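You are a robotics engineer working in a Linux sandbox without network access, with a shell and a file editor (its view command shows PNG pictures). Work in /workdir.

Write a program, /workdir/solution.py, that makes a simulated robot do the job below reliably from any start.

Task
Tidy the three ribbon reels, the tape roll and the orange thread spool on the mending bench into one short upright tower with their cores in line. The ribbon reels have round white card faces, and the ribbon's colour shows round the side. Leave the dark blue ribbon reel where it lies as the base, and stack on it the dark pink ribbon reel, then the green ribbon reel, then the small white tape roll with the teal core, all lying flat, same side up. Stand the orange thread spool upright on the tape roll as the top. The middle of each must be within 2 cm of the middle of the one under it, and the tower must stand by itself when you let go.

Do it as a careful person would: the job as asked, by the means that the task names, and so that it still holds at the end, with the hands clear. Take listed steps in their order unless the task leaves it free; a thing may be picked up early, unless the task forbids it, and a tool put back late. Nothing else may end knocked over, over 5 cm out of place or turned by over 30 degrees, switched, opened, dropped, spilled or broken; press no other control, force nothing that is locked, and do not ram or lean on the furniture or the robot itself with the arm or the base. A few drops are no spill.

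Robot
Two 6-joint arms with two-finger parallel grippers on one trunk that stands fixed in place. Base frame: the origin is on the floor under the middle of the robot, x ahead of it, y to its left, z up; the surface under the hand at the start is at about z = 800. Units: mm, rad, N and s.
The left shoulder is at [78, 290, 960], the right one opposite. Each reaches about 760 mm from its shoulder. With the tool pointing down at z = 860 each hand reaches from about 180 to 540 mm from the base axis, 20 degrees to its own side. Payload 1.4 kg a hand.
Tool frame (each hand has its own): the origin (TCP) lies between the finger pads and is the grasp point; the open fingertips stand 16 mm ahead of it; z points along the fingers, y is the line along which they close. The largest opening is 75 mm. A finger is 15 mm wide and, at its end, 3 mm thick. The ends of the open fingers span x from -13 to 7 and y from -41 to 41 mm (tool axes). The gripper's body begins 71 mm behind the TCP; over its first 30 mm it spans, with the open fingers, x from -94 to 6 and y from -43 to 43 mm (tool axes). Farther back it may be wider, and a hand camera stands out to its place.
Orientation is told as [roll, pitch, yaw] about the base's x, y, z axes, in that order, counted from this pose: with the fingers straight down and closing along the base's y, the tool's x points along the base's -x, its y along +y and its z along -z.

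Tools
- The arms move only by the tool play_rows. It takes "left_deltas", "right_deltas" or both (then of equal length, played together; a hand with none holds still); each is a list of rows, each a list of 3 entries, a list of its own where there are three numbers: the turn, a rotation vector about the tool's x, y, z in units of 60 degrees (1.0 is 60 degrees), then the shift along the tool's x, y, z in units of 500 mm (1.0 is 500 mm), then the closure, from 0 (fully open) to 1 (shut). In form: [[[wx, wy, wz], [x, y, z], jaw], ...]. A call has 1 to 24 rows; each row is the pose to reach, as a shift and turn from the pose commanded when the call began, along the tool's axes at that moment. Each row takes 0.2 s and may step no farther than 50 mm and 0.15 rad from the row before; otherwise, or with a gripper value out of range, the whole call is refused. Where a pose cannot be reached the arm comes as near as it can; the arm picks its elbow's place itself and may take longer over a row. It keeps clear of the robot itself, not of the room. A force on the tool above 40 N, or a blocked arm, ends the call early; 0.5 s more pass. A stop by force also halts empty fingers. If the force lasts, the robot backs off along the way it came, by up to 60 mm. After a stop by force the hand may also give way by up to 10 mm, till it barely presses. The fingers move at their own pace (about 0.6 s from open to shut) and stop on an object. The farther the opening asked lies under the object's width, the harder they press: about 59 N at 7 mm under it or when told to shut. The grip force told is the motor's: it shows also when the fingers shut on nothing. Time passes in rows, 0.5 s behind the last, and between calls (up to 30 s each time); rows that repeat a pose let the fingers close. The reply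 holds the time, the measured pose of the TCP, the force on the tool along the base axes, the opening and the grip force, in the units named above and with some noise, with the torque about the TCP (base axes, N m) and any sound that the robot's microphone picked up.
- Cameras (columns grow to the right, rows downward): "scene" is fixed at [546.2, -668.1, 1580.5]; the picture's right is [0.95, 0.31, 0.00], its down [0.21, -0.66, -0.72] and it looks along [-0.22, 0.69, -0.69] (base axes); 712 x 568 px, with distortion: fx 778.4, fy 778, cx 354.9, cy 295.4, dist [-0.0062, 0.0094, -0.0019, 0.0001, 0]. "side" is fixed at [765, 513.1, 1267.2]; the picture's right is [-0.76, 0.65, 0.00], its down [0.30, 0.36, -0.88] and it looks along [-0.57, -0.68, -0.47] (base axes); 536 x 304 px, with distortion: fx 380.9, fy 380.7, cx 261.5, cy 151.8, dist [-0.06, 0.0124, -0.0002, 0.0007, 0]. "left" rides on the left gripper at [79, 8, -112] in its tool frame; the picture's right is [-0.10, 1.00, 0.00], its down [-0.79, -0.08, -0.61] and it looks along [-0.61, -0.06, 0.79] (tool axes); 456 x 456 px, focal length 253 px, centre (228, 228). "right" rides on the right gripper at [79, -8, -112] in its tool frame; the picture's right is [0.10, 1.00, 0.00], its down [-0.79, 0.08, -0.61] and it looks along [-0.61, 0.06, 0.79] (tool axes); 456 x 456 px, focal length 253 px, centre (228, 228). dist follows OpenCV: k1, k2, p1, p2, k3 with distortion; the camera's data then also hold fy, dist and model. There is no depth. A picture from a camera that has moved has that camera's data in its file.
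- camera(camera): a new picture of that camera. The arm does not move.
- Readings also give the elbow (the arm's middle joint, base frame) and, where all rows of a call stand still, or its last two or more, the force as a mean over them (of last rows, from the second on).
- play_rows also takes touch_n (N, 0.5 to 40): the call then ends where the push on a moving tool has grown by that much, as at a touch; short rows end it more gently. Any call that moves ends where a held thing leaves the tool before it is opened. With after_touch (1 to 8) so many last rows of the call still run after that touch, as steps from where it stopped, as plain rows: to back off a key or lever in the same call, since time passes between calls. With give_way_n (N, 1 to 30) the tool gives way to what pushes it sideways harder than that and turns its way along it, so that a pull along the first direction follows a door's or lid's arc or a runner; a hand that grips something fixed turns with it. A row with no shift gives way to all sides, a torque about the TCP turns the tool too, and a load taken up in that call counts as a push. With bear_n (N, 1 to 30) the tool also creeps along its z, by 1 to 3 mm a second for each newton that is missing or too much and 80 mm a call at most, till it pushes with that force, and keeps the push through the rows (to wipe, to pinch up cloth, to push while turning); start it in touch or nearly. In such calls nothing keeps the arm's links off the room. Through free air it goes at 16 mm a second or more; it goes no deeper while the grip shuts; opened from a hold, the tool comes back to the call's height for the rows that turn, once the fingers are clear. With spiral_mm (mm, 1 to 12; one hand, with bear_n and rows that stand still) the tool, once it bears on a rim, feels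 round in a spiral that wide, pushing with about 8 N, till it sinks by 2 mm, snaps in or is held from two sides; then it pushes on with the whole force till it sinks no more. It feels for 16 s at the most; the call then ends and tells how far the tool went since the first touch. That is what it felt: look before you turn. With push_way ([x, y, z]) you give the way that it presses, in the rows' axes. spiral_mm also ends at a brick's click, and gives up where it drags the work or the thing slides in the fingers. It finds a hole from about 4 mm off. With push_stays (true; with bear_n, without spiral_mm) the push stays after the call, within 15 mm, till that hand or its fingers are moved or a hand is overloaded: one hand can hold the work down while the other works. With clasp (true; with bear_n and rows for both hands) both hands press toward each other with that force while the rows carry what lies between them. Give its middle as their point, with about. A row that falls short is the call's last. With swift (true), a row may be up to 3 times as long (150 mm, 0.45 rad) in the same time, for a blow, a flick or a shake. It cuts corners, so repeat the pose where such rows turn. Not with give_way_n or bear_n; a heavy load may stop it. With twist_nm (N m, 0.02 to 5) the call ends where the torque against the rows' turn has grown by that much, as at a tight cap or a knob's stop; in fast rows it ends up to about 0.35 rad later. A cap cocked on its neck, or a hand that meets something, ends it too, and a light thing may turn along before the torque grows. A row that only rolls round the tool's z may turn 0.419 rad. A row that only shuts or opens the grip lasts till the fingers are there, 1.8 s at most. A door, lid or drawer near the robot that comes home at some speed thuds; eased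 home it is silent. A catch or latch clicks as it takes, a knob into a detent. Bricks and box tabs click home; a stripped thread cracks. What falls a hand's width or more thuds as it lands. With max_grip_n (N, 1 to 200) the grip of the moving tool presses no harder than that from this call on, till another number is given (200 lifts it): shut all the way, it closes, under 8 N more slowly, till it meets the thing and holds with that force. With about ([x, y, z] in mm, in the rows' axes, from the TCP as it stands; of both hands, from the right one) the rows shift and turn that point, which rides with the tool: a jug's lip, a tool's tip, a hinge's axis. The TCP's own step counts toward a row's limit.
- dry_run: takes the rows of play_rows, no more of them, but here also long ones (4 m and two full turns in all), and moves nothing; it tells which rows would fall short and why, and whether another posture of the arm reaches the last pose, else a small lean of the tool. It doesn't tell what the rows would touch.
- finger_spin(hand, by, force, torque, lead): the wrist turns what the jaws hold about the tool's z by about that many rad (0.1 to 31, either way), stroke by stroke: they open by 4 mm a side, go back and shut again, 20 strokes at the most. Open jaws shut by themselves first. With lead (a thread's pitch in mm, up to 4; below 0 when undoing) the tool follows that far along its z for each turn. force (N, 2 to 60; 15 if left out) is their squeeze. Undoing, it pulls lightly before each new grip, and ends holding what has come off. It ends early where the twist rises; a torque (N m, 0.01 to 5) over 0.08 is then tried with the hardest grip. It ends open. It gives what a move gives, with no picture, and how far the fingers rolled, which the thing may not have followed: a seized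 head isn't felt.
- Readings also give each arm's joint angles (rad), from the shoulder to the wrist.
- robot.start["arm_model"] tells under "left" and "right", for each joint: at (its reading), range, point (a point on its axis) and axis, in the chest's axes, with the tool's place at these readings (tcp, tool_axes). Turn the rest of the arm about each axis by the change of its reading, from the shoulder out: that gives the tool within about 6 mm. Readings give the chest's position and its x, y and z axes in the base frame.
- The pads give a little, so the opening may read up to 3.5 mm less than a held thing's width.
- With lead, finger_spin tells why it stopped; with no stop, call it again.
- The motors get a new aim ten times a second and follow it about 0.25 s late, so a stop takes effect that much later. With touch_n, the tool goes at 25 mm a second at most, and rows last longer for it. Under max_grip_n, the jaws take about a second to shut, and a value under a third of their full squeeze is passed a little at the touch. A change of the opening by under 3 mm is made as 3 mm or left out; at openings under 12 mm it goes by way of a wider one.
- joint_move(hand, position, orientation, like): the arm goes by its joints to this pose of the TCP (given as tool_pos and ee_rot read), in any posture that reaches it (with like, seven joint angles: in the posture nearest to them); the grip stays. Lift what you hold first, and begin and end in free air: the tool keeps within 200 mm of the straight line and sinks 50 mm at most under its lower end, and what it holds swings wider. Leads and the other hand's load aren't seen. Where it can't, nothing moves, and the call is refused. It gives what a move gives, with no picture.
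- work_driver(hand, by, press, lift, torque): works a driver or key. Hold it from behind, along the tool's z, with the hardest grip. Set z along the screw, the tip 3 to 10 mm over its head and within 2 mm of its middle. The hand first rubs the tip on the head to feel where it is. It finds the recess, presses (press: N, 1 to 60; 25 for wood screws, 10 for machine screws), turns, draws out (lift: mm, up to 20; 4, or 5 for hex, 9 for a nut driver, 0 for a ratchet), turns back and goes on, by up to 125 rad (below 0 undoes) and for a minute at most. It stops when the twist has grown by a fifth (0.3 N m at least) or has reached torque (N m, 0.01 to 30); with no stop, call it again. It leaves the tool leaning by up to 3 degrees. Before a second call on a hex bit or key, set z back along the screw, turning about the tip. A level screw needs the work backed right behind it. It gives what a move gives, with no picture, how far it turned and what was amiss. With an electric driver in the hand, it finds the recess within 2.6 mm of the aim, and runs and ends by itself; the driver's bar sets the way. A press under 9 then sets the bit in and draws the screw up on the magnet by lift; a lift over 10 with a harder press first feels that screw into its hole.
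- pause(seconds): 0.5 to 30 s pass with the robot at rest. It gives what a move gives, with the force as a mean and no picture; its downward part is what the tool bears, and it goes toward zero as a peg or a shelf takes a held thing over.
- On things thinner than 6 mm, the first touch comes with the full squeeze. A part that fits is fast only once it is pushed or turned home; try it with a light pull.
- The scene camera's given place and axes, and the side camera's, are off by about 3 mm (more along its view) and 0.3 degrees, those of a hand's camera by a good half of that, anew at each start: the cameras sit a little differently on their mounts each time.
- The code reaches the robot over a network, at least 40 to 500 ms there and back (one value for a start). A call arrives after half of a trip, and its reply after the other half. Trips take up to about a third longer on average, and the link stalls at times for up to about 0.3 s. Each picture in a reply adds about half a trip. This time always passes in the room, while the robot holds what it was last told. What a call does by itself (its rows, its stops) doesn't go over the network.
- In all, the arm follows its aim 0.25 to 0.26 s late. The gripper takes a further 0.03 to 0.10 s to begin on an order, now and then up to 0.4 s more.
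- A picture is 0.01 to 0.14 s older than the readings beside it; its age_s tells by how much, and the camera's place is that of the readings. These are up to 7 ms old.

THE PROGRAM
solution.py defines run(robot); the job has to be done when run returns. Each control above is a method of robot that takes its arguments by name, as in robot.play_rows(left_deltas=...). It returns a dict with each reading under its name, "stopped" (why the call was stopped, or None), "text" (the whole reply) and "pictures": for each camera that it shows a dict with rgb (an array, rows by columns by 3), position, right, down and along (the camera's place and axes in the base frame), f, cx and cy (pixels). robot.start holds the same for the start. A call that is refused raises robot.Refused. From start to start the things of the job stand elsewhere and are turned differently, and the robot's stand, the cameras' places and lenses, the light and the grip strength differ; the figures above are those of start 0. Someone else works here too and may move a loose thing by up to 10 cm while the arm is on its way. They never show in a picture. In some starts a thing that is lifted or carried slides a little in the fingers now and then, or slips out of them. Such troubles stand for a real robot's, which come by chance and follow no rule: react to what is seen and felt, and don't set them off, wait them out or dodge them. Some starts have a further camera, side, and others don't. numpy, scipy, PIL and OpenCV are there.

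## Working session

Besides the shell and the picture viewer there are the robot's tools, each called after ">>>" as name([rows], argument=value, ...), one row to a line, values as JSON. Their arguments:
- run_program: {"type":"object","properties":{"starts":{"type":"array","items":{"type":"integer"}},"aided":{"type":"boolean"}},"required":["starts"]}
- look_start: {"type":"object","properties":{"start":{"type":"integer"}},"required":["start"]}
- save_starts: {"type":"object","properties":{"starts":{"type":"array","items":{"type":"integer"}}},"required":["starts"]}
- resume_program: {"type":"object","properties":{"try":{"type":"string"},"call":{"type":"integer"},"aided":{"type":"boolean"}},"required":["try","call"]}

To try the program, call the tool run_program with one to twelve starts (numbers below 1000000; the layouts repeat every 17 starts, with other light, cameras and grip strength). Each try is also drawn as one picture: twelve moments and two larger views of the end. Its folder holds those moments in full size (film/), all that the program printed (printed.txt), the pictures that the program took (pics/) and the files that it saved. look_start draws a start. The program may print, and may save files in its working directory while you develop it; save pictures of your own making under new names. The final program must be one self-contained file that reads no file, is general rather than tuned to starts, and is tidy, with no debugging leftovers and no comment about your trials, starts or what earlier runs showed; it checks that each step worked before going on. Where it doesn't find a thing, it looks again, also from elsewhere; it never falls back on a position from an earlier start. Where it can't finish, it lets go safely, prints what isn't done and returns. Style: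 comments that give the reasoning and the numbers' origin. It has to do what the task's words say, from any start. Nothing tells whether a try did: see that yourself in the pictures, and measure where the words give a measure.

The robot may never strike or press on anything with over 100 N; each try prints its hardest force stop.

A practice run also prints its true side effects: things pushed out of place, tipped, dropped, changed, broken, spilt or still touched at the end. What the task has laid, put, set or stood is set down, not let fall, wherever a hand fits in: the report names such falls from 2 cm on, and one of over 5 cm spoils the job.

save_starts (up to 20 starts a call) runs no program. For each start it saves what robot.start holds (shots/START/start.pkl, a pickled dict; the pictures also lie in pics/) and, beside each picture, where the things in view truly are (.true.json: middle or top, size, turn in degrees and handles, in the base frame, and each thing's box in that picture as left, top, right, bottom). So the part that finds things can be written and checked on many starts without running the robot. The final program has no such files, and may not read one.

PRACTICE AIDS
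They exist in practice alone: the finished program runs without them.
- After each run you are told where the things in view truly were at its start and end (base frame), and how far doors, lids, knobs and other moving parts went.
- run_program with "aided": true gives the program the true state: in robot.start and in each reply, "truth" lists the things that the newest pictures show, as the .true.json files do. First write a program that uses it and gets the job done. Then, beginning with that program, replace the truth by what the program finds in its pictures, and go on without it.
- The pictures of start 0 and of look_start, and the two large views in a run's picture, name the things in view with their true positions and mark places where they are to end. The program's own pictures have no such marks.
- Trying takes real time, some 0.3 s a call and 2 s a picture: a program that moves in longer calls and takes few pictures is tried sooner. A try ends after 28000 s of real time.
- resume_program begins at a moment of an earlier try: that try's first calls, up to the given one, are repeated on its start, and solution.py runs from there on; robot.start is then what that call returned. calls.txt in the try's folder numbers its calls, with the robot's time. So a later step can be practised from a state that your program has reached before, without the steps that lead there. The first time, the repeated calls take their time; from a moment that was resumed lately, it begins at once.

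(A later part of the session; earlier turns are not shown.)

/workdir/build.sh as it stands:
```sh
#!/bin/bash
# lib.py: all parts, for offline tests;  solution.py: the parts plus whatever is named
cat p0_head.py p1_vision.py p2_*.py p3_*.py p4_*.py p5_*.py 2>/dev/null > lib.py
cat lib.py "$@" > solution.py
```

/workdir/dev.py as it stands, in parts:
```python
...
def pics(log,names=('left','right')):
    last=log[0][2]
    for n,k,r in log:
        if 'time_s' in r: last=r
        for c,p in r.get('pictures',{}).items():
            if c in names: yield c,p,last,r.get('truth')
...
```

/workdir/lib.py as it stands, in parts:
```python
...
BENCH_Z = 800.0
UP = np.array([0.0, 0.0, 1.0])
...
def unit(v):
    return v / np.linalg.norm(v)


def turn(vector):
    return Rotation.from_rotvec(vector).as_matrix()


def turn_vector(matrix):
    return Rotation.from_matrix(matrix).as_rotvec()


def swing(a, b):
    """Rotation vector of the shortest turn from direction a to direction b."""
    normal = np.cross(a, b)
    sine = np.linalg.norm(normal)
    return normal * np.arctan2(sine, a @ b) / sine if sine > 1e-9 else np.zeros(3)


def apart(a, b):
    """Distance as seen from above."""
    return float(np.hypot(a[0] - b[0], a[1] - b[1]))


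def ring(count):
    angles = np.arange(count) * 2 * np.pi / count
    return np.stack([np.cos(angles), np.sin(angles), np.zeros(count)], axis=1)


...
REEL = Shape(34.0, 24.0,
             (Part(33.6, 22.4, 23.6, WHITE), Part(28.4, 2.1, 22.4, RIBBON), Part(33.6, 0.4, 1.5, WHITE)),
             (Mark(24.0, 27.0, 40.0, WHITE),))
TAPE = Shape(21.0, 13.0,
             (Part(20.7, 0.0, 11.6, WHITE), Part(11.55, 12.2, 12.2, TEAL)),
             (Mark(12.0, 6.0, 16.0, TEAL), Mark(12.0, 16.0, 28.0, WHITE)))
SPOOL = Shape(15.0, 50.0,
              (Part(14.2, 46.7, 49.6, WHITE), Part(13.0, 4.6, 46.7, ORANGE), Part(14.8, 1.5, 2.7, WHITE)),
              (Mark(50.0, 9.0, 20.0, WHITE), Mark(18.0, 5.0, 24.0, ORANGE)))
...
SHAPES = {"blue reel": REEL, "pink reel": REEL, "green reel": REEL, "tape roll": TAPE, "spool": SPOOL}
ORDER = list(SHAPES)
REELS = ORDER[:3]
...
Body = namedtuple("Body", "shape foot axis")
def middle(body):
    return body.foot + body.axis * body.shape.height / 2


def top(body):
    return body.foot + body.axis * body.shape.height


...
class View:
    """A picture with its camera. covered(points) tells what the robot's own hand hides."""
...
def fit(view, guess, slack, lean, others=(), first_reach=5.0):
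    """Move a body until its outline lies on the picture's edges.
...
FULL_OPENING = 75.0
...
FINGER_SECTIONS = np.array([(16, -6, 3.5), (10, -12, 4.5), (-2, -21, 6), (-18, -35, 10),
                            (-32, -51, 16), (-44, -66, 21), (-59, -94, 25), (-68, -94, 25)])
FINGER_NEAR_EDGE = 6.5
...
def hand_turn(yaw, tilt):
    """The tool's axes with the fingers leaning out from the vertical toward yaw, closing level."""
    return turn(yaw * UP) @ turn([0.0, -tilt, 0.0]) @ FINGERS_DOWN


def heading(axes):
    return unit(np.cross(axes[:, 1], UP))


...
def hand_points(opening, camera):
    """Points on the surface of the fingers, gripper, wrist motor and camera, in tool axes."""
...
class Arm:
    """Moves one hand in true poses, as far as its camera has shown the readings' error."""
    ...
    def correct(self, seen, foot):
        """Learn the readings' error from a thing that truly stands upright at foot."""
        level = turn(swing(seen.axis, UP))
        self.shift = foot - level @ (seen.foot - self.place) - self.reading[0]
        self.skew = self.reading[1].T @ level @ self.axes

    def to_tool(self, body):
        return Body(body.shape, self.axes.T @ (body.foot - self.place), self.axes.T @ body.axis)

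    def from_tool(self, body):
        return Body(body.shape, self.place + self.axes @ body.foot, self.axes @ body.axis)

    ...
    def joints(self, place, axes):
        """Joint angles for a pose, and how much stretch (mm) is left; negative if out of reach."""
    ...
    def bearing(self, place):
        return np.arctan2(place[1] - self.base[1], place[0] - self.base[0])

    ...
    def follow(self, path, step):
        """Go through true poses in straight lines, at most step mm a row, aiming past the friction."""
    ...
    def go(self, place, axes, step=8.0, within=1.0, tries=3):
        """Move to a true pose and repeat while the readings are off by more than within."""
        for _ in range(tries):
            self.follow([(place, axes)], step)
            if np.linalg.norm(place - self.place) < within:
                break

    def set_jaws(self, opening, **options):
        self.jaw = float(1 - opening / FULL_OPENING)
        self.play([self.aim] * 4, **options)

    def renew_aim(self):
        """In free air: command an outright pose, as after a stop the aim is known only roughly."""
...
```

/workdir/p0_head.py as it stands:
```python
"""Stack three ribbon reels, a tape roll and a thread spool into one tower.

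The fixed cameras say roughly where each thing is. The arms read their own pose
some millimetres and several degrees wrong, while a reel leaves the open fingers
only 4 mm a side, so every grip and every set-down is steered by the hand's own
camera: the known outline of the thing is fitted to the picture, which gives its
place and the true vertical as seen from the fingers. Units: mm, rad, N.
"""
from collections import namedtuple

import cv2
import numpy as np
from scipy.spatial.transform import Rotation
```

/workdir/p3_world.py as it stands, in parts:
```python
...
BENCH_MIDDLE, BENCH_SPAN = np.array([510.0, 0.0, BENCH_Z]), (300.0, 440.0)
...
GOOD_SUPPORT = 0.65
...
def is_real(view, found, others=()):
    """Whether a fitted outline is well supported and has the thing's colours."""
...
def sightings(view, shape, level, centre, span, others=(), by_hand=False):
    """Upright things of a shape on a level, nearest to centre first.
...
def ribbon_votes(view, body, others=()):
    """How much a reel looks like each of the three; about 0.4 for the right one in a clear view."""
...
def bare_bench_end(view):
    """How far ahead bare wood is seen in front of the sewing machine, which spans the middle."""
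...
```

```bash
cd /workdir; cat >> p3_world.py <<'E'
class Bench:
    """What is known of the things, in the frame of the scene camera."""

    def __init__(self, robot):
        self.robot = robot
        self.cameras = [name for name in ("scene", "side") if name in robot.start["pictures"]]
        self.at = {}
        # The tower, from the base up.
        self.tower = ORDER[:1]
        # Reels whose ribbon a hand camera has seen from close by.
        self.confirmed = set()
        # Nothing tall stands nearer than this x: the sewing machine's front.
        self.wall = 0.0

    def others(self, *names):
        return [body for name, body in self.at.items() if name not in names]

    def loose(self):
        return [name for name in ORDER if name not in self.tower[1:] and (name != ORDER[0] or len(self.tower) == 1)]

    def fixed_views(self):
        for name in self.cameras:
            yield View(self.robot.camera(camera=name)["pictures"][name])

    def measure_wall(self, views):
        ends = [bare_bench_end(view) for view in views]
        # The first view shares its error with the things' places; another counts where it sees farther.
        self.wall = max([self.wall, ends[0] - 3] + [end - 15 for end in ends[1:]])

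    def survey(self, views, thorough=False):
        """Find the loose things anew; return the names of those that no view showed."""
        wanted = self.loose()
        stack = [self.at[name] for name in self.tower if name not in wanted]
        seen = {shape: [] for shape in (REEL, TAPE, SPOOL)}
        for view, by_hand in views:
            for shape, entries in seen.items():
                if not any(SHAPES[name] is shape for name in wanted):
                    continue
                bodies = sightings(view, shape, BENCH_Z, BENCH_MIDDLE, BENCH_SPAN, stack, by_hand)
                bodies = [b for b in bodies if all(apart(b.foot, part.foot) > REEL.radius for part in stack)]
                for body in bodies:
                    votes = (ribbon_votes(view, body, stack + [b for b in bodies if b is not body])
                             if shape is REEL else np.zeros(len(REELS)))
                    same = [entry for entry in entries if apart(entry[0], body.foot) < (50 if by_hand else 30)]
                    if same:
                        same[0][1] += votes
                    else:
                        entries.append([np.r_[body.foot[:2], BENCH_Z], votes])
            missing = self.name_sightings(wanted, seen)
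            if not missing and not thorough:
                break
        self.wall = max([self.wall] + [body.foot[0] + body.shape.radius + 5 for body in self.at.values()])
        return missing

    def name_sightings(self, wanted, seen):
        """Give each wanted thing the sighting that suits its colour and its last place best."""
        def suits(name, entry):
            if entry is None:
                return -0.1
            stayed = name in self.at and apart(entry[0], self.at[name].foot) < 20
            colour = entry[1][REELS.index(name)] if name in REELS else 0.0
            return colour + stayed * (2.0 if name in self.confirmed else 0.1)

        missing = []
        for shape, entries in seen.items():
            names = [name for name in wanted if SHAPES[name] is shape]
            best = max(permutations(entries + [None] * len(names), len(names)),
                       key=lambda choice: sum(map(suits, names, choice)))
            for name, entry in zip(names, best):
                if entry is None:
                    missing.append(name)
                    continue
                if name in self.at and apart(entry[0], self.at[name].foot) >= 20:
                    self.confirmed.discard(name)
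                self.at[name] = Body(shape, entry[0], UP)
        return missing

    def confirm_reel(self, name, votes):
        """Take a close look at the ribbon into account; tell whether the reel is the one it was taken for."""
        if votes.max() < 0.2:
            return True
        truly = REELS[int(np.argmax(votes))]
        if truly != name:
            if truly not in self.loose() or truly not in self.at:
                return True
            self.at[name], self.at[truly] = self.at[truly], self.at[name]
            self.confirmed.discard(name)
        self.confirmed.add(truly)
        return truly == name


E
sed -i 's/^from collections import namedtuple/from collections import namedtuple\nfrom itertools import permutations/' p0_head.py
cat > p4_plan.py <<'E'
# ---------------------------------------------------------------- choosing grips and ways

# ahead: how far in front of the TCP the thing's core crosses the fingers.
# tips: height of the fingertips over the thing's underside. opening: the jaws before and
# after the grip. A reel is held by its upper face's rim, which then lies at the TCP; the
# low tape roll only reaches the fingers' ends; the spool is held just above its middle.
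Grip = namedtuple("Grip", "ahead tips opening")
GRIPS = {REEL: Grip(2.0, 4.5, FULL_OPENING), TAPE: Grip(11.0, 2.5, 62.0), SPOOL: Grip(0.0, 14.0, 56.0)}
# Firm for things of a few grams, yet gentle on card.
GRIP_FORCE = 12.0
# Heights over the final pose from which the hand first looks before a grip and a set-down.
LOOK_HEIGHT, OFFER_HEIGHT = 65.0, 35.0
# The hand leans outward: that lengthens its reach, keeps the gripper's body off the sewing
# machine and shows the camera the ribbon. Beyond 55 degrees the camera would touch the bench.
TILTS = np.radians(np.arange(20, 56, 5))
YAWS = np.radians(np.arange(-60, 61, 10))
# The least room that the hand must have beside everything that it is not to touch.
LEAST_ROOM = 4.0

Plan = namedtuple("Plan", "cost arm pick_axes place_axes")


def grip_place(shape, foot, axes):
    """Where the TCP belongs to hold a thing standing at foot."""
    grip = GRIPS[shape]
    tip_drop = -(axes @ [FINGER_NEAR_EDGE, 0, FINGER_SECTIONS[0, 0]])[2]
    return foot - grip.ahead * axes[:, 2] * [1, 1, 0] + (grip.tips + tip_drop) * UP


def raised(place, axes, height):
    """A place on the way in: up, and a little back, since the reach shrinks with height."""
    return place + height * (UP - 0.35 * heading(axes))


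def room(points, obstacles, wall):
    """Least distance from points to the obstacles and the sewing machine."""
    # The machine's bed is 46 mm high; above it only knobs come within 10 mm of its front.
    least = np.min(wall + 10 * (points[:, 2] > BENCH_Z + 55) - points[:, 0])
    for body in obstacles:
        centre, (radius, half) = middle(body), extent(body)
        aside = np.linalg.norm(points[:, :2] - centre[:2], axis=1) - radius
        above = points[:, 2] - centre[2] - half
        gaps = np.hypot(np.maximum(aside, 0), np.maximum(above, 0)) + np.minimum(np.maximum(aside, above), 0)
        least = min(least, gaps.min())
    return least


def extent(body):
    """Radius and half height of an upright cylinder round a body."""
    upright, lying = abs(body.axis[2]), np.hypot(*body.axis[:2])
    radius, half = body.shape.radius, body.shape.height / 2
    return np.hypot(radius, half * lying), half * upright + radius * lying


def best_yaw(arm, shape, foot, tilt, height, obstacles, wall):
    """Cost and tool axes of the best way to come down on foot with a tilt; None if there is none."""
    hand = hand_points(GRIPS[shape].opening, arm.camera)
    options = []
    for yaw in YAWS:
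        axes = hand_turn(arm.bearing(foot) + yaw, tilt)
        place = grip_place(shape, foot, axes)
        stops = [raised(place, axes, h) for h in np.linspace(0, height, 4)]
        spare = min(arm.joints(stop, axes)[1] for stop in (stops[0], stops[-1]))
        if spare < 4:
            continue
        points = hand @ axes.T
        camera_over_bench = place[2] + points[hand[:, 0] > 40, 2].min() - BENCH_Z
        gap = min(camera_over_bench, room(np.vstack([stop + points for stop in stops]), obstacles, wall))
        if gap >= LEAST_ROOM:
            cost = max(0, 22 - gap) ** 2 / 20 + max(0, 22 - spare) ** 2 / 40 + 3 * yaw ** 2
            options.append((cost, axes))
    return min(options, key=lambda option: option[0], default=None)


def plan_transfer(arms, shape, source, target, at_source, at_target, wall):
    """The best arm and hand turns to take a thing from source to target; None if there is none.

    The tilt is the same at both ends, so that the thing stays level; being round, it may be turned.
    """
    plans = []
    for arm in arms:
        for tilt in TILTS:
            pick = best_yaw(arm, shape, source, tilt, LOOK_HEIGHT, at_source, wall)
            place = pick and best_yaw(arm, shape, target, tilt, OFFER_HEIGHT + 10, at_target, wall)
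            if place:
                plans.append(Plan(pick[0] + place[0] + 12 * (tilt - np.radians(25)) ** 2, arm, pick[1], place[1]))
    return min(plans, key=lambda plan: plan.cost, default=None)


def way(arm, goal, goal_axes, load, obstacles, wall, margin):
    """Poses from where the hand is to goal, rising only as far as needed to pass over things.

    load is what the hand holds, in tool axes, or None.
    """
    start, start_axes = arm.place, arm.axes
    points = hand_points(arm.opening, arm.camera)
    if load:
        rim = load.shape.radius * ring(16) @ turn(swing(UP, load.axis)).T
        points = np.vstack([points, load.foot, load.foot + rim, top(load) + rim])
    rotation = turn_vector(goal_axes @ start_axes.T)
    parts = np.linspace(0, 1, int(max(apart(start, goal) / 15, np.linalg.norm(rotation) / 0.08)) + 2)
    places = start + np.outer(parts, goal - start)
    turns = [turn(rotation * part) @ start_axes for part in parts]
    for place, axes in zip(places, turns):
        offsets = points @ axes.T
        place[2] = max(place[2], BENCH_Z + margin - offsets[:, 2].min())
        for body in obstacles:
            centre, (radius, half) = middle(body), extent(body)
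            over = np.linalg.norm((place + offsets - centre)[:, :2], axis=1) < radius + margin
            if over.any():
                place[2] = max(place[2], centre[2] + half + margin - offsets[over, 2].min())
    # Climb and sink at 45 degrees at most, so that the trailing arm cuts no corner.
    places[:, 2] = np.max(places[:, 2] - 15 * np.abs(np.subtract.outer(range(len(parts)), range(len(parts)))), axis=1)
    for place, axes in zip(places, turns):
        inward = unit((arm.base - place) * [1, 1, 0])
        for _ in range(30):
            if arm.spare(place, axes) >= 0 and room(place + points @ axes.T, [], wall) >= 0:
                break
            if apart(place, arm.base) < 350:
                break
            place += 3 * inward
    return list(zip(places, turns)) + [(goal, goal_axes)]


E
cat > p5_task.py <<'E'
# ---------------------------------------------------------------- the job

class Setback(Exception):
    """A step did not work out; the job looks at the bench again and goes on from what it sees."""


def note(*words):
    print(*[np.round(w, 1) if isinstance(w, (np.ndarray, float)) else w for w in words])


class Job:
    def __init__(self, robot):
        self.robot = robot
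        self.arms = [Arm(robot, hand) for hand in ("left", "right")]
        self.bench = Bench(robot)
        # While a thing is held: the arm, the thing's name and its body in tool axes.
        self.holder = self.held_name = self.held = None

    # ---- getting about

    def travel(self, arm, goal, axes, leave_out=()):
        load = self.held if arm is self.holder else None
        arm.follow(way(arm, goal, axes, load, self.bench.others(*leave_out), self.bench.wall,
                       20.0 if load else 30.0), 18.0 if load else 30.0)

    def park(self, arm):
        """Beside the work and above everything, out of the other arm's and the cameras' way."""
        if not arm.parked:
            place = np.array([290.0, 440.0 * arm.side, BENCH_Z + 170])
            self.travel(arm, place, hand_turn(arm.bearing(place), np.radians(10)))
            arm.renew_aim()
            arm.parked = True

    # ---- looking

    def survey(self):
        missing = self.bench.survey((view, False) for view in self.bench.fixed_views())
        if missing:
            for arm in self.arms:
                self.park(arm)
            missing = self.bench.survey((view, False) for view in self.bench.fixed_views())
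        note("survey", {n: np.round(b.foot).tolist() for n, b in self.bench.at.items()}, "missing", missing, "wall", self.bench.wall)
        return missing

    def see(self, arm, view, name, hiding=(), first=False):
        """Fit a resting thing in a hand picture and correct the arm's pose by it."""
        body = self.bench.at[name]
        others = self.bench.others(name, self.held_name) + list(hiding)
        found = None if first else fit(view, body, 4.0, 0.02, others)
        if found is None or not is_real(view, found, others):
            near = sightings(view, body.shape, body.foot[2], body.foot, (40, 40), others, by_hand=True)
            # Arm and scene camera together are off by less than this; more means that it was moved.
            if not near or apart(near[0].foot, body.foot) > 25:
                raise Setback(f"the {name} is not where it was")
            found = fit(view, near[0], 10.0, 0.08, others, 2.0)
        note("  see", name, "off", found.body.foot - body.foot, "lean", np.degrees(swing(found.body.axis, UP)), "sup", round(found.support * 100), found.count)
        if name in REELS and name not in self.bench.confirmed:
            if not self.bench.confirm_reel(name, ribbon_votes(view, found.body, others)):
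                raise Setback(f"what was taken for the {name} has another ribbon")
        arm.correct(found.body, body.foot)

    def see_held(self, arm, view):
        """Fit the held thing in a hand picture, since it may have slid in the fingers."""
        guess = arm.from_tool(self.held)
        found = fit(view, guess, 5.0, 0.1)
        if found.support < 0.8:
            for slide, pivot in [(s, p) for s in (0, 8, 16) for p in (0, -0.3, 0.3)]:
                axis = turn(pivot * arm.axes[:, 1]) @ guess.axis
                foot = middle(guess) - slide * UP - axis * guess.shape.height / 2
                found = max(found, fit(view, Body(guess.shape, foot, axis), 8.0, 0.3, first_reach=8.0),
                            key=lambda f: f.support)
        note("  held off", found.body.foot - guess.foot, "lean", np.degrees(swing(found.body.axis, UP)), "sup", round(found.support * 100), found.count, "w", arm.opening)
        if found.support >= GOOD_SUPPORT - 0.1:
            self.held = arm.to_tool(found.body)

    def check_hold(self, arm):
        if arm.opening < 1.5 * self.held.shape.radius:
            raise Setback(f"the {self.held_name} is not in the fingers")

    # ---- picking up

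    def pick(self, arm, name, axes):
        body = self.bench.at[name]
        shape, grip = body.shape, GRIPS[body.shape]
        place = grip_place(shape, body.foot, axes)
        arm.shift[:2] = 0
        arm.jaw = 1 - grip.opening / FULL_OPENING
        self.travel(arm, raised(place, axes, LOOK_HEIGHT), axes)
        self.see(arm, arm.look(), name, first=True)

        # Line up with the fingertips just over the thing, where a sideways step still harms nothing.
        over = raised(place, axes, shape.height - grip.tips + 8)
        for _ in range(5):
            arm.go(over, axes, tries=2)
            self.see(arm, arm.look(), name)
            note("  over", (arm.place - over) @ np.column_stack([heading(axes), axes[:, 1], UP]))
            if abs((arm.place - over) @ axes[:, 1]) < 1.0 and np.linalg.norm(arm.place - over) < 4:
                break
        for _ in range(3):
            arm.go(place, axes, step=6.0, tries=1)
            self.see(arm, arm.look(), name)
            miss = arm.place - place
            note("  at", miss @ np.column_stack([heading(axes), axes[:, 1], UP]))
            if abs(miss[2]) < 1.5 and apart(arm.place, place) < 2.5:
                break
        if abs(miss[2]) > 4 or apart(arm.place, place) > 6:
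            raise Setback(f"the fingers did not get down beside the {name}")

        self.holder, self.held_name, self.held = arm, name, arm.to_tool(body)
        arm.set_jaws(0.0, max_grip_n=GRIP_FORCE)
        self.check_hold(arm)
        arm.go(raised(arm.place, axes, 25.0), axes, step=6.0, tries=1)
        self.check_hold(arm)
        self.see_held(arm, arm.look())

    # ---- setting down

    def offer(self, arm, foot, axes):
        """The hand's pose, near axes, that stands the held thing upright at foot."""
        level = swing(axes @ self.held.axis, UP)
        for part in (1.0, 0.5, 0.0):
            turned = turn(level * part) @ axes
            place = foot - turned @ self.held.foot
            if arm.spare(place, turned) > 0:
                break
        return place, turned

    def stack(self, arm, axes):
        name, under = self.held_name, self.bench.tower[-1]
        foot = top(self.bench.at[under])
        arm.shift[:2] = 0
        self.travel(arm, *self.offer(arm, raised(foot, axes, OFFER_HEIGHT), axes), leave_out=[name])
        for look, height in enumerate((10.0, 0.0)):
            self.check_hold(arm)
            view = arm.look()
            self.see_held(arm, view)
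            self.see(arm, view, under, [arm.from_tool(self.held)], first=look == 0)
            arm.go(*self.offer(arm, raised(foot, axes, height), axes), step=5.0, tries=2)
        view = arm.look()
        self.see_held(arm, view)
        note("  release at", arm.from_tool(self.held).foot - foot)
        self.bench.at[name] = Body(self.held.shape, np.r_[arm.from_tool(self.held).foot[:2], foot[2]], UP)
        self.let_go(arm)
        self.see(arm, arm.look(), name)
        self.bench.tower.append(name)

    def let_go(self, arm):
        shape = self.held.shape
        arm.set_jaws(GRIPS[shape].opening)
        self.holder = self.held_name = self.held = None
        axes = arm.axes
        arm.go(raised(arm.place, axes, shape.height + 15), axes, step=6.0, tries=1)

    # ---- the whole

    def transfer(self, name):
        bench = self.bench
        body, target = bench.at[name], top(bench.at[bench.tower[-1]])
        plan = plan_transfer(self.arms, body.shape, body.foot, target, bench.others(name),
                             bench.others(name, *bench.tower), bench.wall)
        note("PLAN", name, plan.arm.hand, "cost", float(plan.cost), "tilt", np.degrees(np.arccos(-plan.pick_axes[2, 2])))
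        for arm in self.arms:
            if arm is not plan.arm:
                self.park(arm)
        self.pick(plan.arm, name, plan.pick_axes)
        self.stack(plan.arm, plan.place_axes)

    def build(self):
        views = [View(self.robot.start["pictures"][name]) for name in self.bench.cameras]
        self.bench.measure_wall(views)
        self.bench.survey([(view, False) for view in views], thorough=True)
        for arm in self.arms:
            arm.renew_aim()
        for name in ORDER[1:]:
            self.survey()
            self.transfer(name)
        for arm in self.arms:
            self.park(arm)


def run(robot):
    Job(robot).build()
E
cat > devwrap.py <<'E'


import pickle, traceback
_run = run
def run(robot):
    log = [('start', None, robot.start)]
    class W:
        start = robot.start; Refused = robot.Refused
        def __getattr__(s, n):
            def f(**k):
                r = getattr(robot, n)(**k); log.append((n, k, r))
                if r.get('stopped'): print('   STOP', len(log) - 1, r['stopped'])
                if 'sound' in r.get('text', '') or 'heard' in r.get('text', ''): print('   SOUND', len(log) - 1, [l for l in r['text'].split('\n') if 'sound' in l or 'heard' in l])
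                if 'truth' in r and n == 'camera' and k['camera'] in ('left', 'right'):
                    print('      #%d' % (len(log) - 1), [(t['centre'], t.get('tilt')) for t in r['truth'] if t['name'] in ('ribbon reel', 'surgical tape roll', 'thread spool') and (t['foot_top_z'][0] > 801 or t.get('tilt'))])
                return r
            return f
    import io, contextlib
    buf = io.StringIO()
    try:
        with contextlib.redirect_stdout(buf):
            try: _run(W())
            except Exception: print('CRASH', traceback.format_exc())
    finally:
        open('out.txt', 'w').write(buf.getvalue())
        pickle.dump(log, open('log.pkl', 'wb'))
        print(buf.getvalue()[-200:])
E
./build.sh devwrap.py
cat > t6.py <<'E'
from dev import *
import sys,time
class R:
    def __init__(s,st): s.start=st
for s in map(int,sys.argv[1:]):
    st=pickle.load(open(f'shots/{s}/start.pkl','rb'))
    B=bodies(json.load(open(f'shots/{s}/pics/000_scene.true.json'))['things'])
    j=L.Job(R(st)); b=j.bench; t0=time.time()
    views=[L.View(st['pictures'][c]) for c in b.cameras]; b.measure_wall(views); m=b.survey([(v,False) for v in views],True)
    err=[round(L.apart(b.at[n].foot,B[i][0].foot)) for n,i in zip(L.ORDER,(1,0,2,3,4))]
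    o=[]; t1=time.time()
    for n in L.ORDER[1:]:
        tg=L.top(b.at[b.tower[-1]])
        p=L.plan_transfer(j.arms,L.SHAPES[n],b.at[n].foot,tg,b.others(n),b.others(n,*b.tower),b.wall)
        yw=lambda ax,f:round(np.degrees(np.arctan2(*L.heading(ax)[1::-1])-p.arm.bearing(f)))
        o.append(p and (p.arm.hand[0],round(p.cost),round(np.degrees(np.arccos(-p.pick_axes[2,2]))),yw(p.pick_axes,b.at[n].foot),yw(p.place_axes,tg)))
        b.at[n]=L.Body(L.SHAPES[n],tg,L.UP); b.tower.append(n)
    print(s,m,err,round(b.wall),o,'%.1f %.1f'%(t1-t0,time.time()-t1))
E
python3 t6.py $(seq 0 16)
```

```text
0 [] [2, 1, 3, 4, 1] 645 [('l', 0, 35, 0, 10), ('l', 0, 35, 0, 10), ('l', 0, 30, 0, 10), ('l', 1, 35, 20, 0)] 0.9 0.8
1 [] [5, 5, 7, 7, 5] 797 [('l', 0, 25, 0, 0), ('l', 0, 30, 0, 0), ('l', 0, 30, 0, 0), ('r', 2, 50, 0, 0)] 0.9 0.6
2 [] [3, 4, 6, 6, 4] 743 [('r', 0, 35, 0, 0), ('r', 1, 40, 0, 0), ('l', 11, 50, 0, 0), ('r', 1, 40, -20, 0)] 0.8 0.6
3 [] [6, 7, 8, 7, 6] 693 [('r', 0, 30, 0, 0), ('r', 0, 30, 0, 0), ('l', 2, 45, 10, 0), ('r', 0, 35, 0, 0)] 0.8 0.6
4 [] [7, 6, 9, 10, 6] 631 [('l', 0, 25, 0, 0), ('l', 0, 25, 0, 0), ('l', 0, 25, 0, 0), ('r', 0, 30, 0, 0)] 0.7 0.6
5 [] [6, 5, 6, 6, 5] 683 [('l', 0, 25, 0, 0), ('l', 0, 25, 0, 0), ('l', 0, 25, 0, 0), ('r', 0, 25, 0, 0)] 0.6 0.6
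6 [] [4, 4, 5, 5, 4] 641 [('l', 0, 25, 0, 0), ('l', 0, 25, 0, 0), ('l', 1, 40, 20, 0), ('r', 0, 25, -10, 0)] 0.6 0.5
7 [] [6, 6, 3, 4, 6] 703 [('r', 0, 30, 0, 0), ('r', 0, 35, 0, 0), ('l', 1, 40, 0, 0), ('r', 1, 35, 0, 0)] 0.6 0.5
8 [] [3, 3, 4, 4, 3] 643 [('r', 0, 25, 0, 0), ('l', 0, 25, 0, 0), ('l', 2, 45, 20, 0), ('r', 9, 50, 0, 0)] 0.5 0.5
9 ['blue reel'] [2, 5, 2, 2, 3] 645 [('l', 0, 25, 0, 0), ('l', 0, 25, 0, 0), ('l', 17, 35, 20, 0), ('l', 2, 25, -30, 0)] 0.7 0.6
10 [] [8, 7, 9, 8, 7] 690 [('r', 0, 25, 0, 0), ('r', 0, 25, 0, 0), ('r', 0, 25, 0, 0), ('r', 0, 25, 0, 0)] 0.6 0.6
11 [] [8, 10, 6, 7, 8] 689 [('r', 0, 30, 10, 0), ('l', 0, 35, 0, 0), ('l', 1, 40, 10, 0), None] 0.7 0.4
12 [] [3, 4, 4, 3, 4] 735 [('l', 2, 45, 0, 0), ('l', 2, 45, 0, 0), ('l', 2, 45, 10, 0), ('r', 13, 55, 10, 0)] 0.6 0.4
13 [] [3, 4, 5, 4, 3] 699 [('l', 5, 45, 10, 10), ('l', 6, 50, 0, 0), ('l', 7, 45, -20, 0), ('r', 11, 55, -20, 0)] 0.7 0.4
14 [] [3, 2, 3, 4, 2] 691 [('l', 0, 30, 0, 0), ('l', 0, 30, 0, 0), ('l', 0, 30, 0, 0), ('r', 2, 45, 30, 0)] 0.6 0.6
15 [] [5, 4, 6, 7, 3] 743 [('r', 0, 30, 0, 0), ('r', 0, 30, 0, 0), ('l', 1, 40, 0, 0), ('r', 0, 35, 0, 0)] 0.7 0.6
16 [] [4, 5, 4, 2, 4] 743 [('r', 0, 30, 0, 0), ('l', 0, 25, 0, 0), ('l', 0, 35, 0, 0), ('r', 3, 50, 0, 0)] 0.6 0.4
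```

```bash
cd /workdir && ls && cat build.sh && cat p0_head.py p1_vision.py
```

```text
build.sh
cal.py
dev.py
devwrap.py
dump.py
exp1.py
exp2.py
fing.py
fits.pkl
kin.py
lib.py
o2.pkl
p0_head.py
p1_vision.py
p2_arm.py
p3_world.py
p4_plan.py
p5_task.py
pics
reach.py
runs
shots
solution.py
start0
t1.py
t2.py
t3.py
t4.py
t5.py
t6.py
viz
#!/bin/bash
# lib.py: all parts, for offline tests;  solution.py: the parts plus whatever is named
cat p0_head.py p1_vision.py p2_*.py p3_*.py p4_*.py p5_*.py 2>/dev/null > lib.py
cat lib.py "$@" > solution.py
"""Stack three ribbon reels, a tape roll and a thread spool into one tower.

The fixed cameras say roughly where each thing is. The arms read their own pose
some millimetres and several degrees wrong, while a reel leaves the open fingers
only 4 mm a side, so every grip and every set-down is steered by the hand's own
camera: the known outline of the thing is fitted to the picture, which gives its
place and the true vertical as seen from the fingers. Units: mm, rad, N.
"""
from collections import namedtuple
from itertools import permutations

import cv2
import numpy as np
from scipy.spatial.transform import Rotation

BENCH_Z = 800.0
UP = np.array([0.0, 0.0, 1.0])

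# ---------------------------------------------------------------- geometry

def unit(v):
    return v / np.linalg.norm(v)


def turn(vector):
    return Rotation.from_rotvec(vector).as_matrix()


def turn_vector(matrix):
    return Rotation.from_matrix(matrix).as_rotvec()


def swing(a, b):
    """Rotation vector of the shortest turn from direction a to direction b."""
    normal = np.cross(a, b)
    sine = np.linalg.norm(normal)
    return normal * np.arctan2(sine, a @ b) / sine if sine > 1e-9 else np.zeros(3)


def apart(a, b):
    """Distance as seen from above."""
    return float(np.hypot(a[0] - b[0], a[1] - b[1]))


def ring(count):
    angles = np.arange(count) * 2 * np.pi / count
    return np.stack([np.cos(angles), np.sin(angles), np.zeros(count)], axis=1)


# ---------------------------------------------------------------- the things

# A cue is a mix of red, green and blue, and whether a part has more (+1) or less
# (-1) of it than its surroundings. Wood is poor in blue, so blue marks white card.
WHITE = ((0.0, 0.0, 1.0), 1)
RIBBON = ((0.0, 1.0, 0.0), -1)
TEAL = ((1.0, 0.0, 0.0), -1)
ORANGE = ((1.0, -0.5, -0.5), 1)

# Every thing is a set of coaxial cylinders, measured in close pictures; heights
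# count from its underside. A mark is a level circle across which a cue changes,
# given by a radius safely inside it and one safely outside: enough to search by.
Part = namedtuple("Part", "radius low high cue")
Mark = namedtuple("Mark", "level inner outer cue")
Shape = namedtuple("Shape", "radius height parts marks")
REEL = Shape(34.0, 24.0,
             (Part(33.6, 22.4, 23.6, WHITE), Part(28.4, 2.1, 22.4, RIBBON), Part(33.6, 0.4, 1.5, WHITE)),
             (Mark(24.0, 27.0, 40.0, WHITE),))
TAPE = Shape(21.0, 13.0,
             (Part(20.7, 0.0, 11.6, WHITE), Part(11.55, 12.2, 12.2, TEAL)),
             (Mark(12.0, 6.0, 16.0, TEAL), Mark(12.0, 16.0, 28.0, WHITE)))
SPOOL = Shape(15.0, 50.0,
              (Part(14.2, 46.7, 49.6, WHITE), Part(13.0, 4.6, 46.7, ORANGE), Part(14.8, 1.5, 2.7, WHITE)),
              (Mark(50.0, 9.0, 20.0, WHITE), Mark(18.0, 5.0, 24.0, ORANGE)))

# From the base upward.
SHAPES = {"blue reel": REEL, "pink reel": REEL, "green reel": REEL, "tape roll": TAPE, "spool": SPOOL}
ORDER = list(SHAPES)
REELS = ORDER[:3]

# A thing in space: the middle of its underside and the direction of its core.
Body = namedtuple("Body", "shape foot axis")


def middle(body):
    return body.foot + body.axis * body.shape.height / 2


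def top(body):
    return body.foot + body.axis * body.shape.height


def outline(body, part, eye):
    """Points on a part's outline as seen from eye, and the outline's direction there."""
    spokes = ring(int(np.clip(2 * part.radius, 28, 64))) @ turn(swing(UP, body.axis)).T
    rise = (eye - body.foot) @ body.axis
    aside = eye - body.foot - rise * body.axis
    facing = spokes @ aside > part.radius
    points, directions = [], []
    for level, cap_seen in ((part.high, rise > part.high), (part.low, rise < part.low)):
        rim = spokes[facing != cap_seen]
        points.append(body.foot + level * body.axis + part.radius * rim)
        directions.append(np.cross(body.axis, rim))
    distance = np.linalg.norm(aside)
    if distance > part.radius:
        levels = np.arange(part.low + 3, part.high - 2, 3.0)
        for sign in (-1, 1):
            spoke = turn(sign * np.arccos(part.radius / distance) * body.axis) @ aside / distance
            points.append(body.foot + part.radius * spoke + np.outer(levels, body.axis))
            directions.append(np.tile(body.axis, (len(levels), 1)))
    return np.vstack(points), np.vstack(directions)


def behind(body, part, eye, points, margin):
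    """Which points a part, widened by margin, hides from eye."""
    rays = points - eye
    rise, climb = (eye - body.foot) @ body.axis, rays @ body.axis
    aside, drift = eye - body.foot - rise * body.axis, rays - np.outer(climb, body.axis)
    a, b = np.sum(drift ** 2, axis=1) + 1e-9, drift @ aside
    square = b ** 2 - a * (aside @ aside - (part.radius + margin) ** 2)
    root = np.sqrt(np.maximum(square, 0))
    climb = np.where(np.abs(climb) < 1e-9, 1e-9, climb)
    ends = np.sort([(part.low - rise) / climb, (part.high - rise) / climb], axis=0)
    enter = np.maximum(np.maximum((-b - root) / a, ends[0]), 0)
    leave = np.minimum((-b + root) / a, ends[1])
    return (square > 0) & (enter < leave) & (enter < 1 - 1.0 / np.linalg.norm(rays, axis=1))


# ---------------------------------------------------------------- pictures

class View:
    """A picture with its camera. covered(points) tells what the robot's own hand hides."""

    def __init__(self, picture, eye=None, axes=None, covered=None):
        self.rgb = cv2.GaussianBlur(picture["rgb"].astype(np.float32), (0, 0), 0.6)
        self.eye = np.array(picture["position"], float) if eye is None else eye
        self.axes = (np.column_stack([picture[k] for k in ("right", "down", "along")])
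                     if axes is None else axes)
        self.focal = np.array([picture["f"], picture.get("fy", picture["f"])])
        self.centre = np.array([picture["cx"], picture["cy"]])
        self.dist = picture.get("dist", np.zeros(5))
        self.covered = covered
        self.mixes = {}

    def project(self, points):
        local = (points - self.eye) @ self.axes
        x, y = (np.clip(local[..., i] / np.maximum(local[..., 2], 1.0), -2, 2) for i in (0, 1))
        k1, k2, p1, p2, k3 = self.dist
        r2 = x * x + y * y
        gain = 1 + r2 * (k1 + r2 * (k2 + r2 * k3))
        bent = np.stack([x * gain + 2 * p1 * x * y + p2 * (r2 + 2 * x * x),
                         y * gain + p1 * (r2 + 2 * y * y) + 2 * p2 * x * y], axis=-1)
        return bent * self.focal + self.centre

    def shows(self, points, others=()):
        pixels = self.project(points)
        seen = np.all((pixels > 2) & (pixels < np.array(self.rgb.shape[1::-1]) - 3), axis=-1)
        if self.covered:
            seen &= ~self.covered(points)
        for other in others:
            hull = Part(other.shape.radius, 0.0, other.shape.height, None)
            seen &= ~behind(other, hull, self.eye, points, 1.5)
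        return seen

    def sample(self, pixels, cue=None):
        """Colours, or a cue's amount, at an array of pixels (rows by columns by 2)."""
        if cue and cue not in self.mixes:
            # The offset keeps grain in dark places from looking like contrast.
            self.mixes[cue] = np.maximum(self.rgb @ np.float32(cue[0]), 0) + 25
        return cv2.remap(self.mixes[cue] if cue else self.rgb, pixels.astype(np.float32), None,
                         cv2.INTER_LINEAR, borderMode=cv2.BORDER_REPLICATE)

    def scale(self, point):
        """Pixels per millimetre at a point."""
        return self.focal[0] / max((point - self.eye) @ self.axes[:, 2], 1.0)


def edge_offsets(view, pixels, normals, cue, reach):
    """How far along each outward normal the cue's edge lies, and its relative contrast."""
    steps = np.arange(-np.ceil(2 * reach) - 3, np.ceil(2 * reach) + 3.5) / 2
    profile = view.sample(pixels[:, None] + steps[None, :, None] * normals[:, None], cue)
    fall = cue[1] * (profile[:, :-4] - profile[:, 4:])
    steps = steps[2:-2]
    peaks = (fall[:, 1:-1] >= fall[:, :-2]) & (fall[:, 1:-1] >= fall[:, 2:])
    nearness = np.exp(-0.5 * (steps[1:-1] / reach) ** 2)
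    row = np.arange(len(pixels))
    at = 1 + np.argmax(np.where(peaks, fall[:, 1:-1] * nearness, -1e9), axis=1)
    before, best, after = fall[row, at - 1], fall[row, at], fall[row, at + 1]
    vertex = np.clip((after - before) / np.maximum(4 * best - 2 * before - 2 * after, 1e-6), -1, 1)
    contrast = 2 * best / (profile[row, at] + profile[row, at + 4])
    return steps[at] + vertex / 2, np.where(peaks.any(axis=1), contrast, 0.0)


def match_edges(view, body, others, reach):
    """For the visible outline: points, image normals, offsets to the edges, contrasts."""
    found = []
    for part in body.shape.parts:
        points, directions = outline(body, part, view.eye)
        seen = view.shows(points, others)
        for cover in body.shape.parts:
            if cover is not part and cover.high > cover.low:
                seen &= ~behind(body, cover, view.eye, points, 0.7)
        if not seen.any():
            continue
        points, pixels = points[seen], view.project(points[seen])
        normals = (view.project(points + 0.2 * directions[seen]) - pixels)[:, ::-1] * [1, -1]
        normals /= np.linalg.norm(normals, axis=1, keepdims=True) + 1e-12
        inside = view.project(body.foot + body.axis * (part.low + part.high) / 2)
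        normals *= np.sign(np.sum(normals * (pixels - inside), axis=1, keepdims=True))
        found.append((points, normals, *edge_offsets(view, pixels, normals, part.cue, reach)))
    return [np.concatenate(column) for column in zip(*found)] if found else None


def pixel_gradients(view, points, normals):
    """How far each point's image moves along its normal per millimetre of shift."""
    local = (points - view.eye) @ view.axes
    inward = -np.sum(normals * local[:, :2], axis=1) / local[:, 2]
    return np.column_stack([normals, inward]) * (view.focal[0] / local[:, 2:]) @ view.axes.T


# support: the share of the visible outline that lies on edges; count: how many points do.
Fit = namedtuple("Fit", "body support count")
MIN_CONTRAST = 0.06


def fit(view, guess, slack, lean, others=(), first_reach=5.0):
    """Move a body until its outline lies on the picture's edges.

    slack (mm, along x, y, z) and lean (rad) are how far off the guess may well be;
    first_reach (mm) is how far from the guessed outline edges are looked for at first.
    """
    body = guess
    stiffness = 1 / np.r_[np.broadcast_to(slack, 3), lean, lean, lean] ** 2
    widest = max(first_reach * view.scale(middle(guess)), 2.0)
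    for reach in np.r_[np.geomspace(widest, 2.0, 6), 2.0, 2.0]:
        edges = match_edges(view, body, others, reach)
        if edges is None:
            return Fit(guess, 0.0, 0)
        points, normals, offsets, contrasts = edges
        gradients = pixel_gradients(view, points, normals)
        slopes = np.hstack([gradients, np.cross(points - middle(body), gradients)])
        gone = np.r_[middle(body) - middle(guess), swing(guess.axis, body.axis)]
        trust = np.clip((contrasts - MIN_CONTRAST) / 0.15, 0, 1)
        step = np.zeros(6)
        for _ in range(4):
            # Edges that belong to something else fade out as their misfit grows.
            misfit = (offsets - slopes @ step) / (0.5 * reach)
            weights = trust / (1 + misfit ** 2) ** 2 / (0.4 * reach) ** 2
            step = np.linalg.solve(slopes.T * weights @ slopes + np.diag(stiffness),
                                   slopes.T @ (weights * offsets) - stiffness * gone)
        axis = turn(step[3:]) @ body.axis
        body = Body(body.shape, middle(body) + step[:3] - axis * body.shape.height / 2, axis)
    # The rims are polygons, up to 0.6 mm off a circle.
    allowed = max(1.0, 0.8 * view.scale(middle(body)))
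    good = (np.abs(offsets - slopes @ step) < allowed) & (contrasts > MIN_CONTRAST)
    return Fit(body, float(good.mean()), int(good.sum()))


def likely_places(view, shape, level, centre, span, count):
    """The places within span (x, y) of centre that look most like an upright shape on level.

    The picture is resampled as seen from above, where each mark is a plain circle.
    """
    cell, rim = 2.0, 21
    xs, ys = (centre[i] + cell * np.arange(-int(span[i] / cell) - rim, int(span[i] / cell) + rim + 1)
              for i in (0, 1))
    score = np.zeros((len(xs) - 2 * rim, len(ys) - 2 * rim), np.float32)
    for mark in shape.marks:
        grid = np.stack(np.meshgrid(xs, ys, [level + mark.level], indexing="ij"), axis=-1)[:, :, 0]
        plan = mark.cue[1] * np.log(view.sample(view.project(grid), mark.cue))
        plan = cv2.GaussianBlur(plan, (0, 0), 0.7)
        plan[~view.shows(grid.reshape(-1, 3)).reshape(plan.shape)] = np.nan
        for spoke in ring(16):
            (i, j), (k, m) = (rim + np.round(r * spoke[:2] / cell).astype(int)
                              for r in (mark.inner, mark.outer))
            change = (plan[i:i + score.shape[0], j:j + score.shape[1]]
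                      - plan[k:k + score.shape[0], m:m + score.shape[1]])
            score += np.nan_to_num(np.tanh(change / 0.3)) / (16 * len(shape.marks))
    score = cv2.GaussianBlur(score, (0, 0), 1.2)
    peaks = np.argwhere((score == cv2.dilate(score, np.ones((11, 11)))) & (score > 0.25))
    peaks = sorted(peaks, key=lambda peak: -score[tuple(peak)])[:count]
    return [np.array([xs[i + rim], ys[j + rim], level]) for i, j in peaks]


def face_colour(view, body, radius, others=()):
    """Median colour of a circle on the top face, or None where it is hidden."""
    points = top(body) - 0.6 * body.axis + radius * ring(24) @ turn(swing(UP, body.axis)).T
    points = points[view.shows(points, others)]
    return np.median(view.sample(view.project(points)[None])[0], axis=0) if len(points) > 3 else None


def side_colours(view, body, others=()):
    """Colours on the visible part of the ribbon or thread, and that part's area in pixels."""
    cap, band = body.shape.parts[:2]
    spokes = ring(48) @ turn(swing(UP, body.axis)).T
    facing = spokes @ unit(view.eye - middle(body))
    spokes, facing = spokes[facing > 0.6 * facing.max()], facing.max()
    levels = np.arange(band.low + 1.5, band.high, 1.0)
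    points = (body.foot + band.radius * spokes[:, None] + np.outer(levels, body.axis)).reshape(-1, 3)
    scale = view.scale(middle(body))
    # Stay a pixel and a half off the face's rim, whose white bleeds into the band.
    points = points[view.shows(points, others) & ~behind(body, cap, view.eye, points, 1.5 / scale)]
    if not len(points):
        return np.zeros((0, 3)), 0.0
    area = len(points) * 2 * np.pi * band.radius / 48 * facing * scale ** 2
    return view.sample(view.project(points)[None])[0], area


def hue(colour, white=1.0):
    """Log ratios red/green and blue/green: free of brightness and, given white, of colour cast."""
    logs = np.log(colour + 10) - np.log(white + 10)
    return logs[..., [0, 2]] - logs[..., [1]]
```

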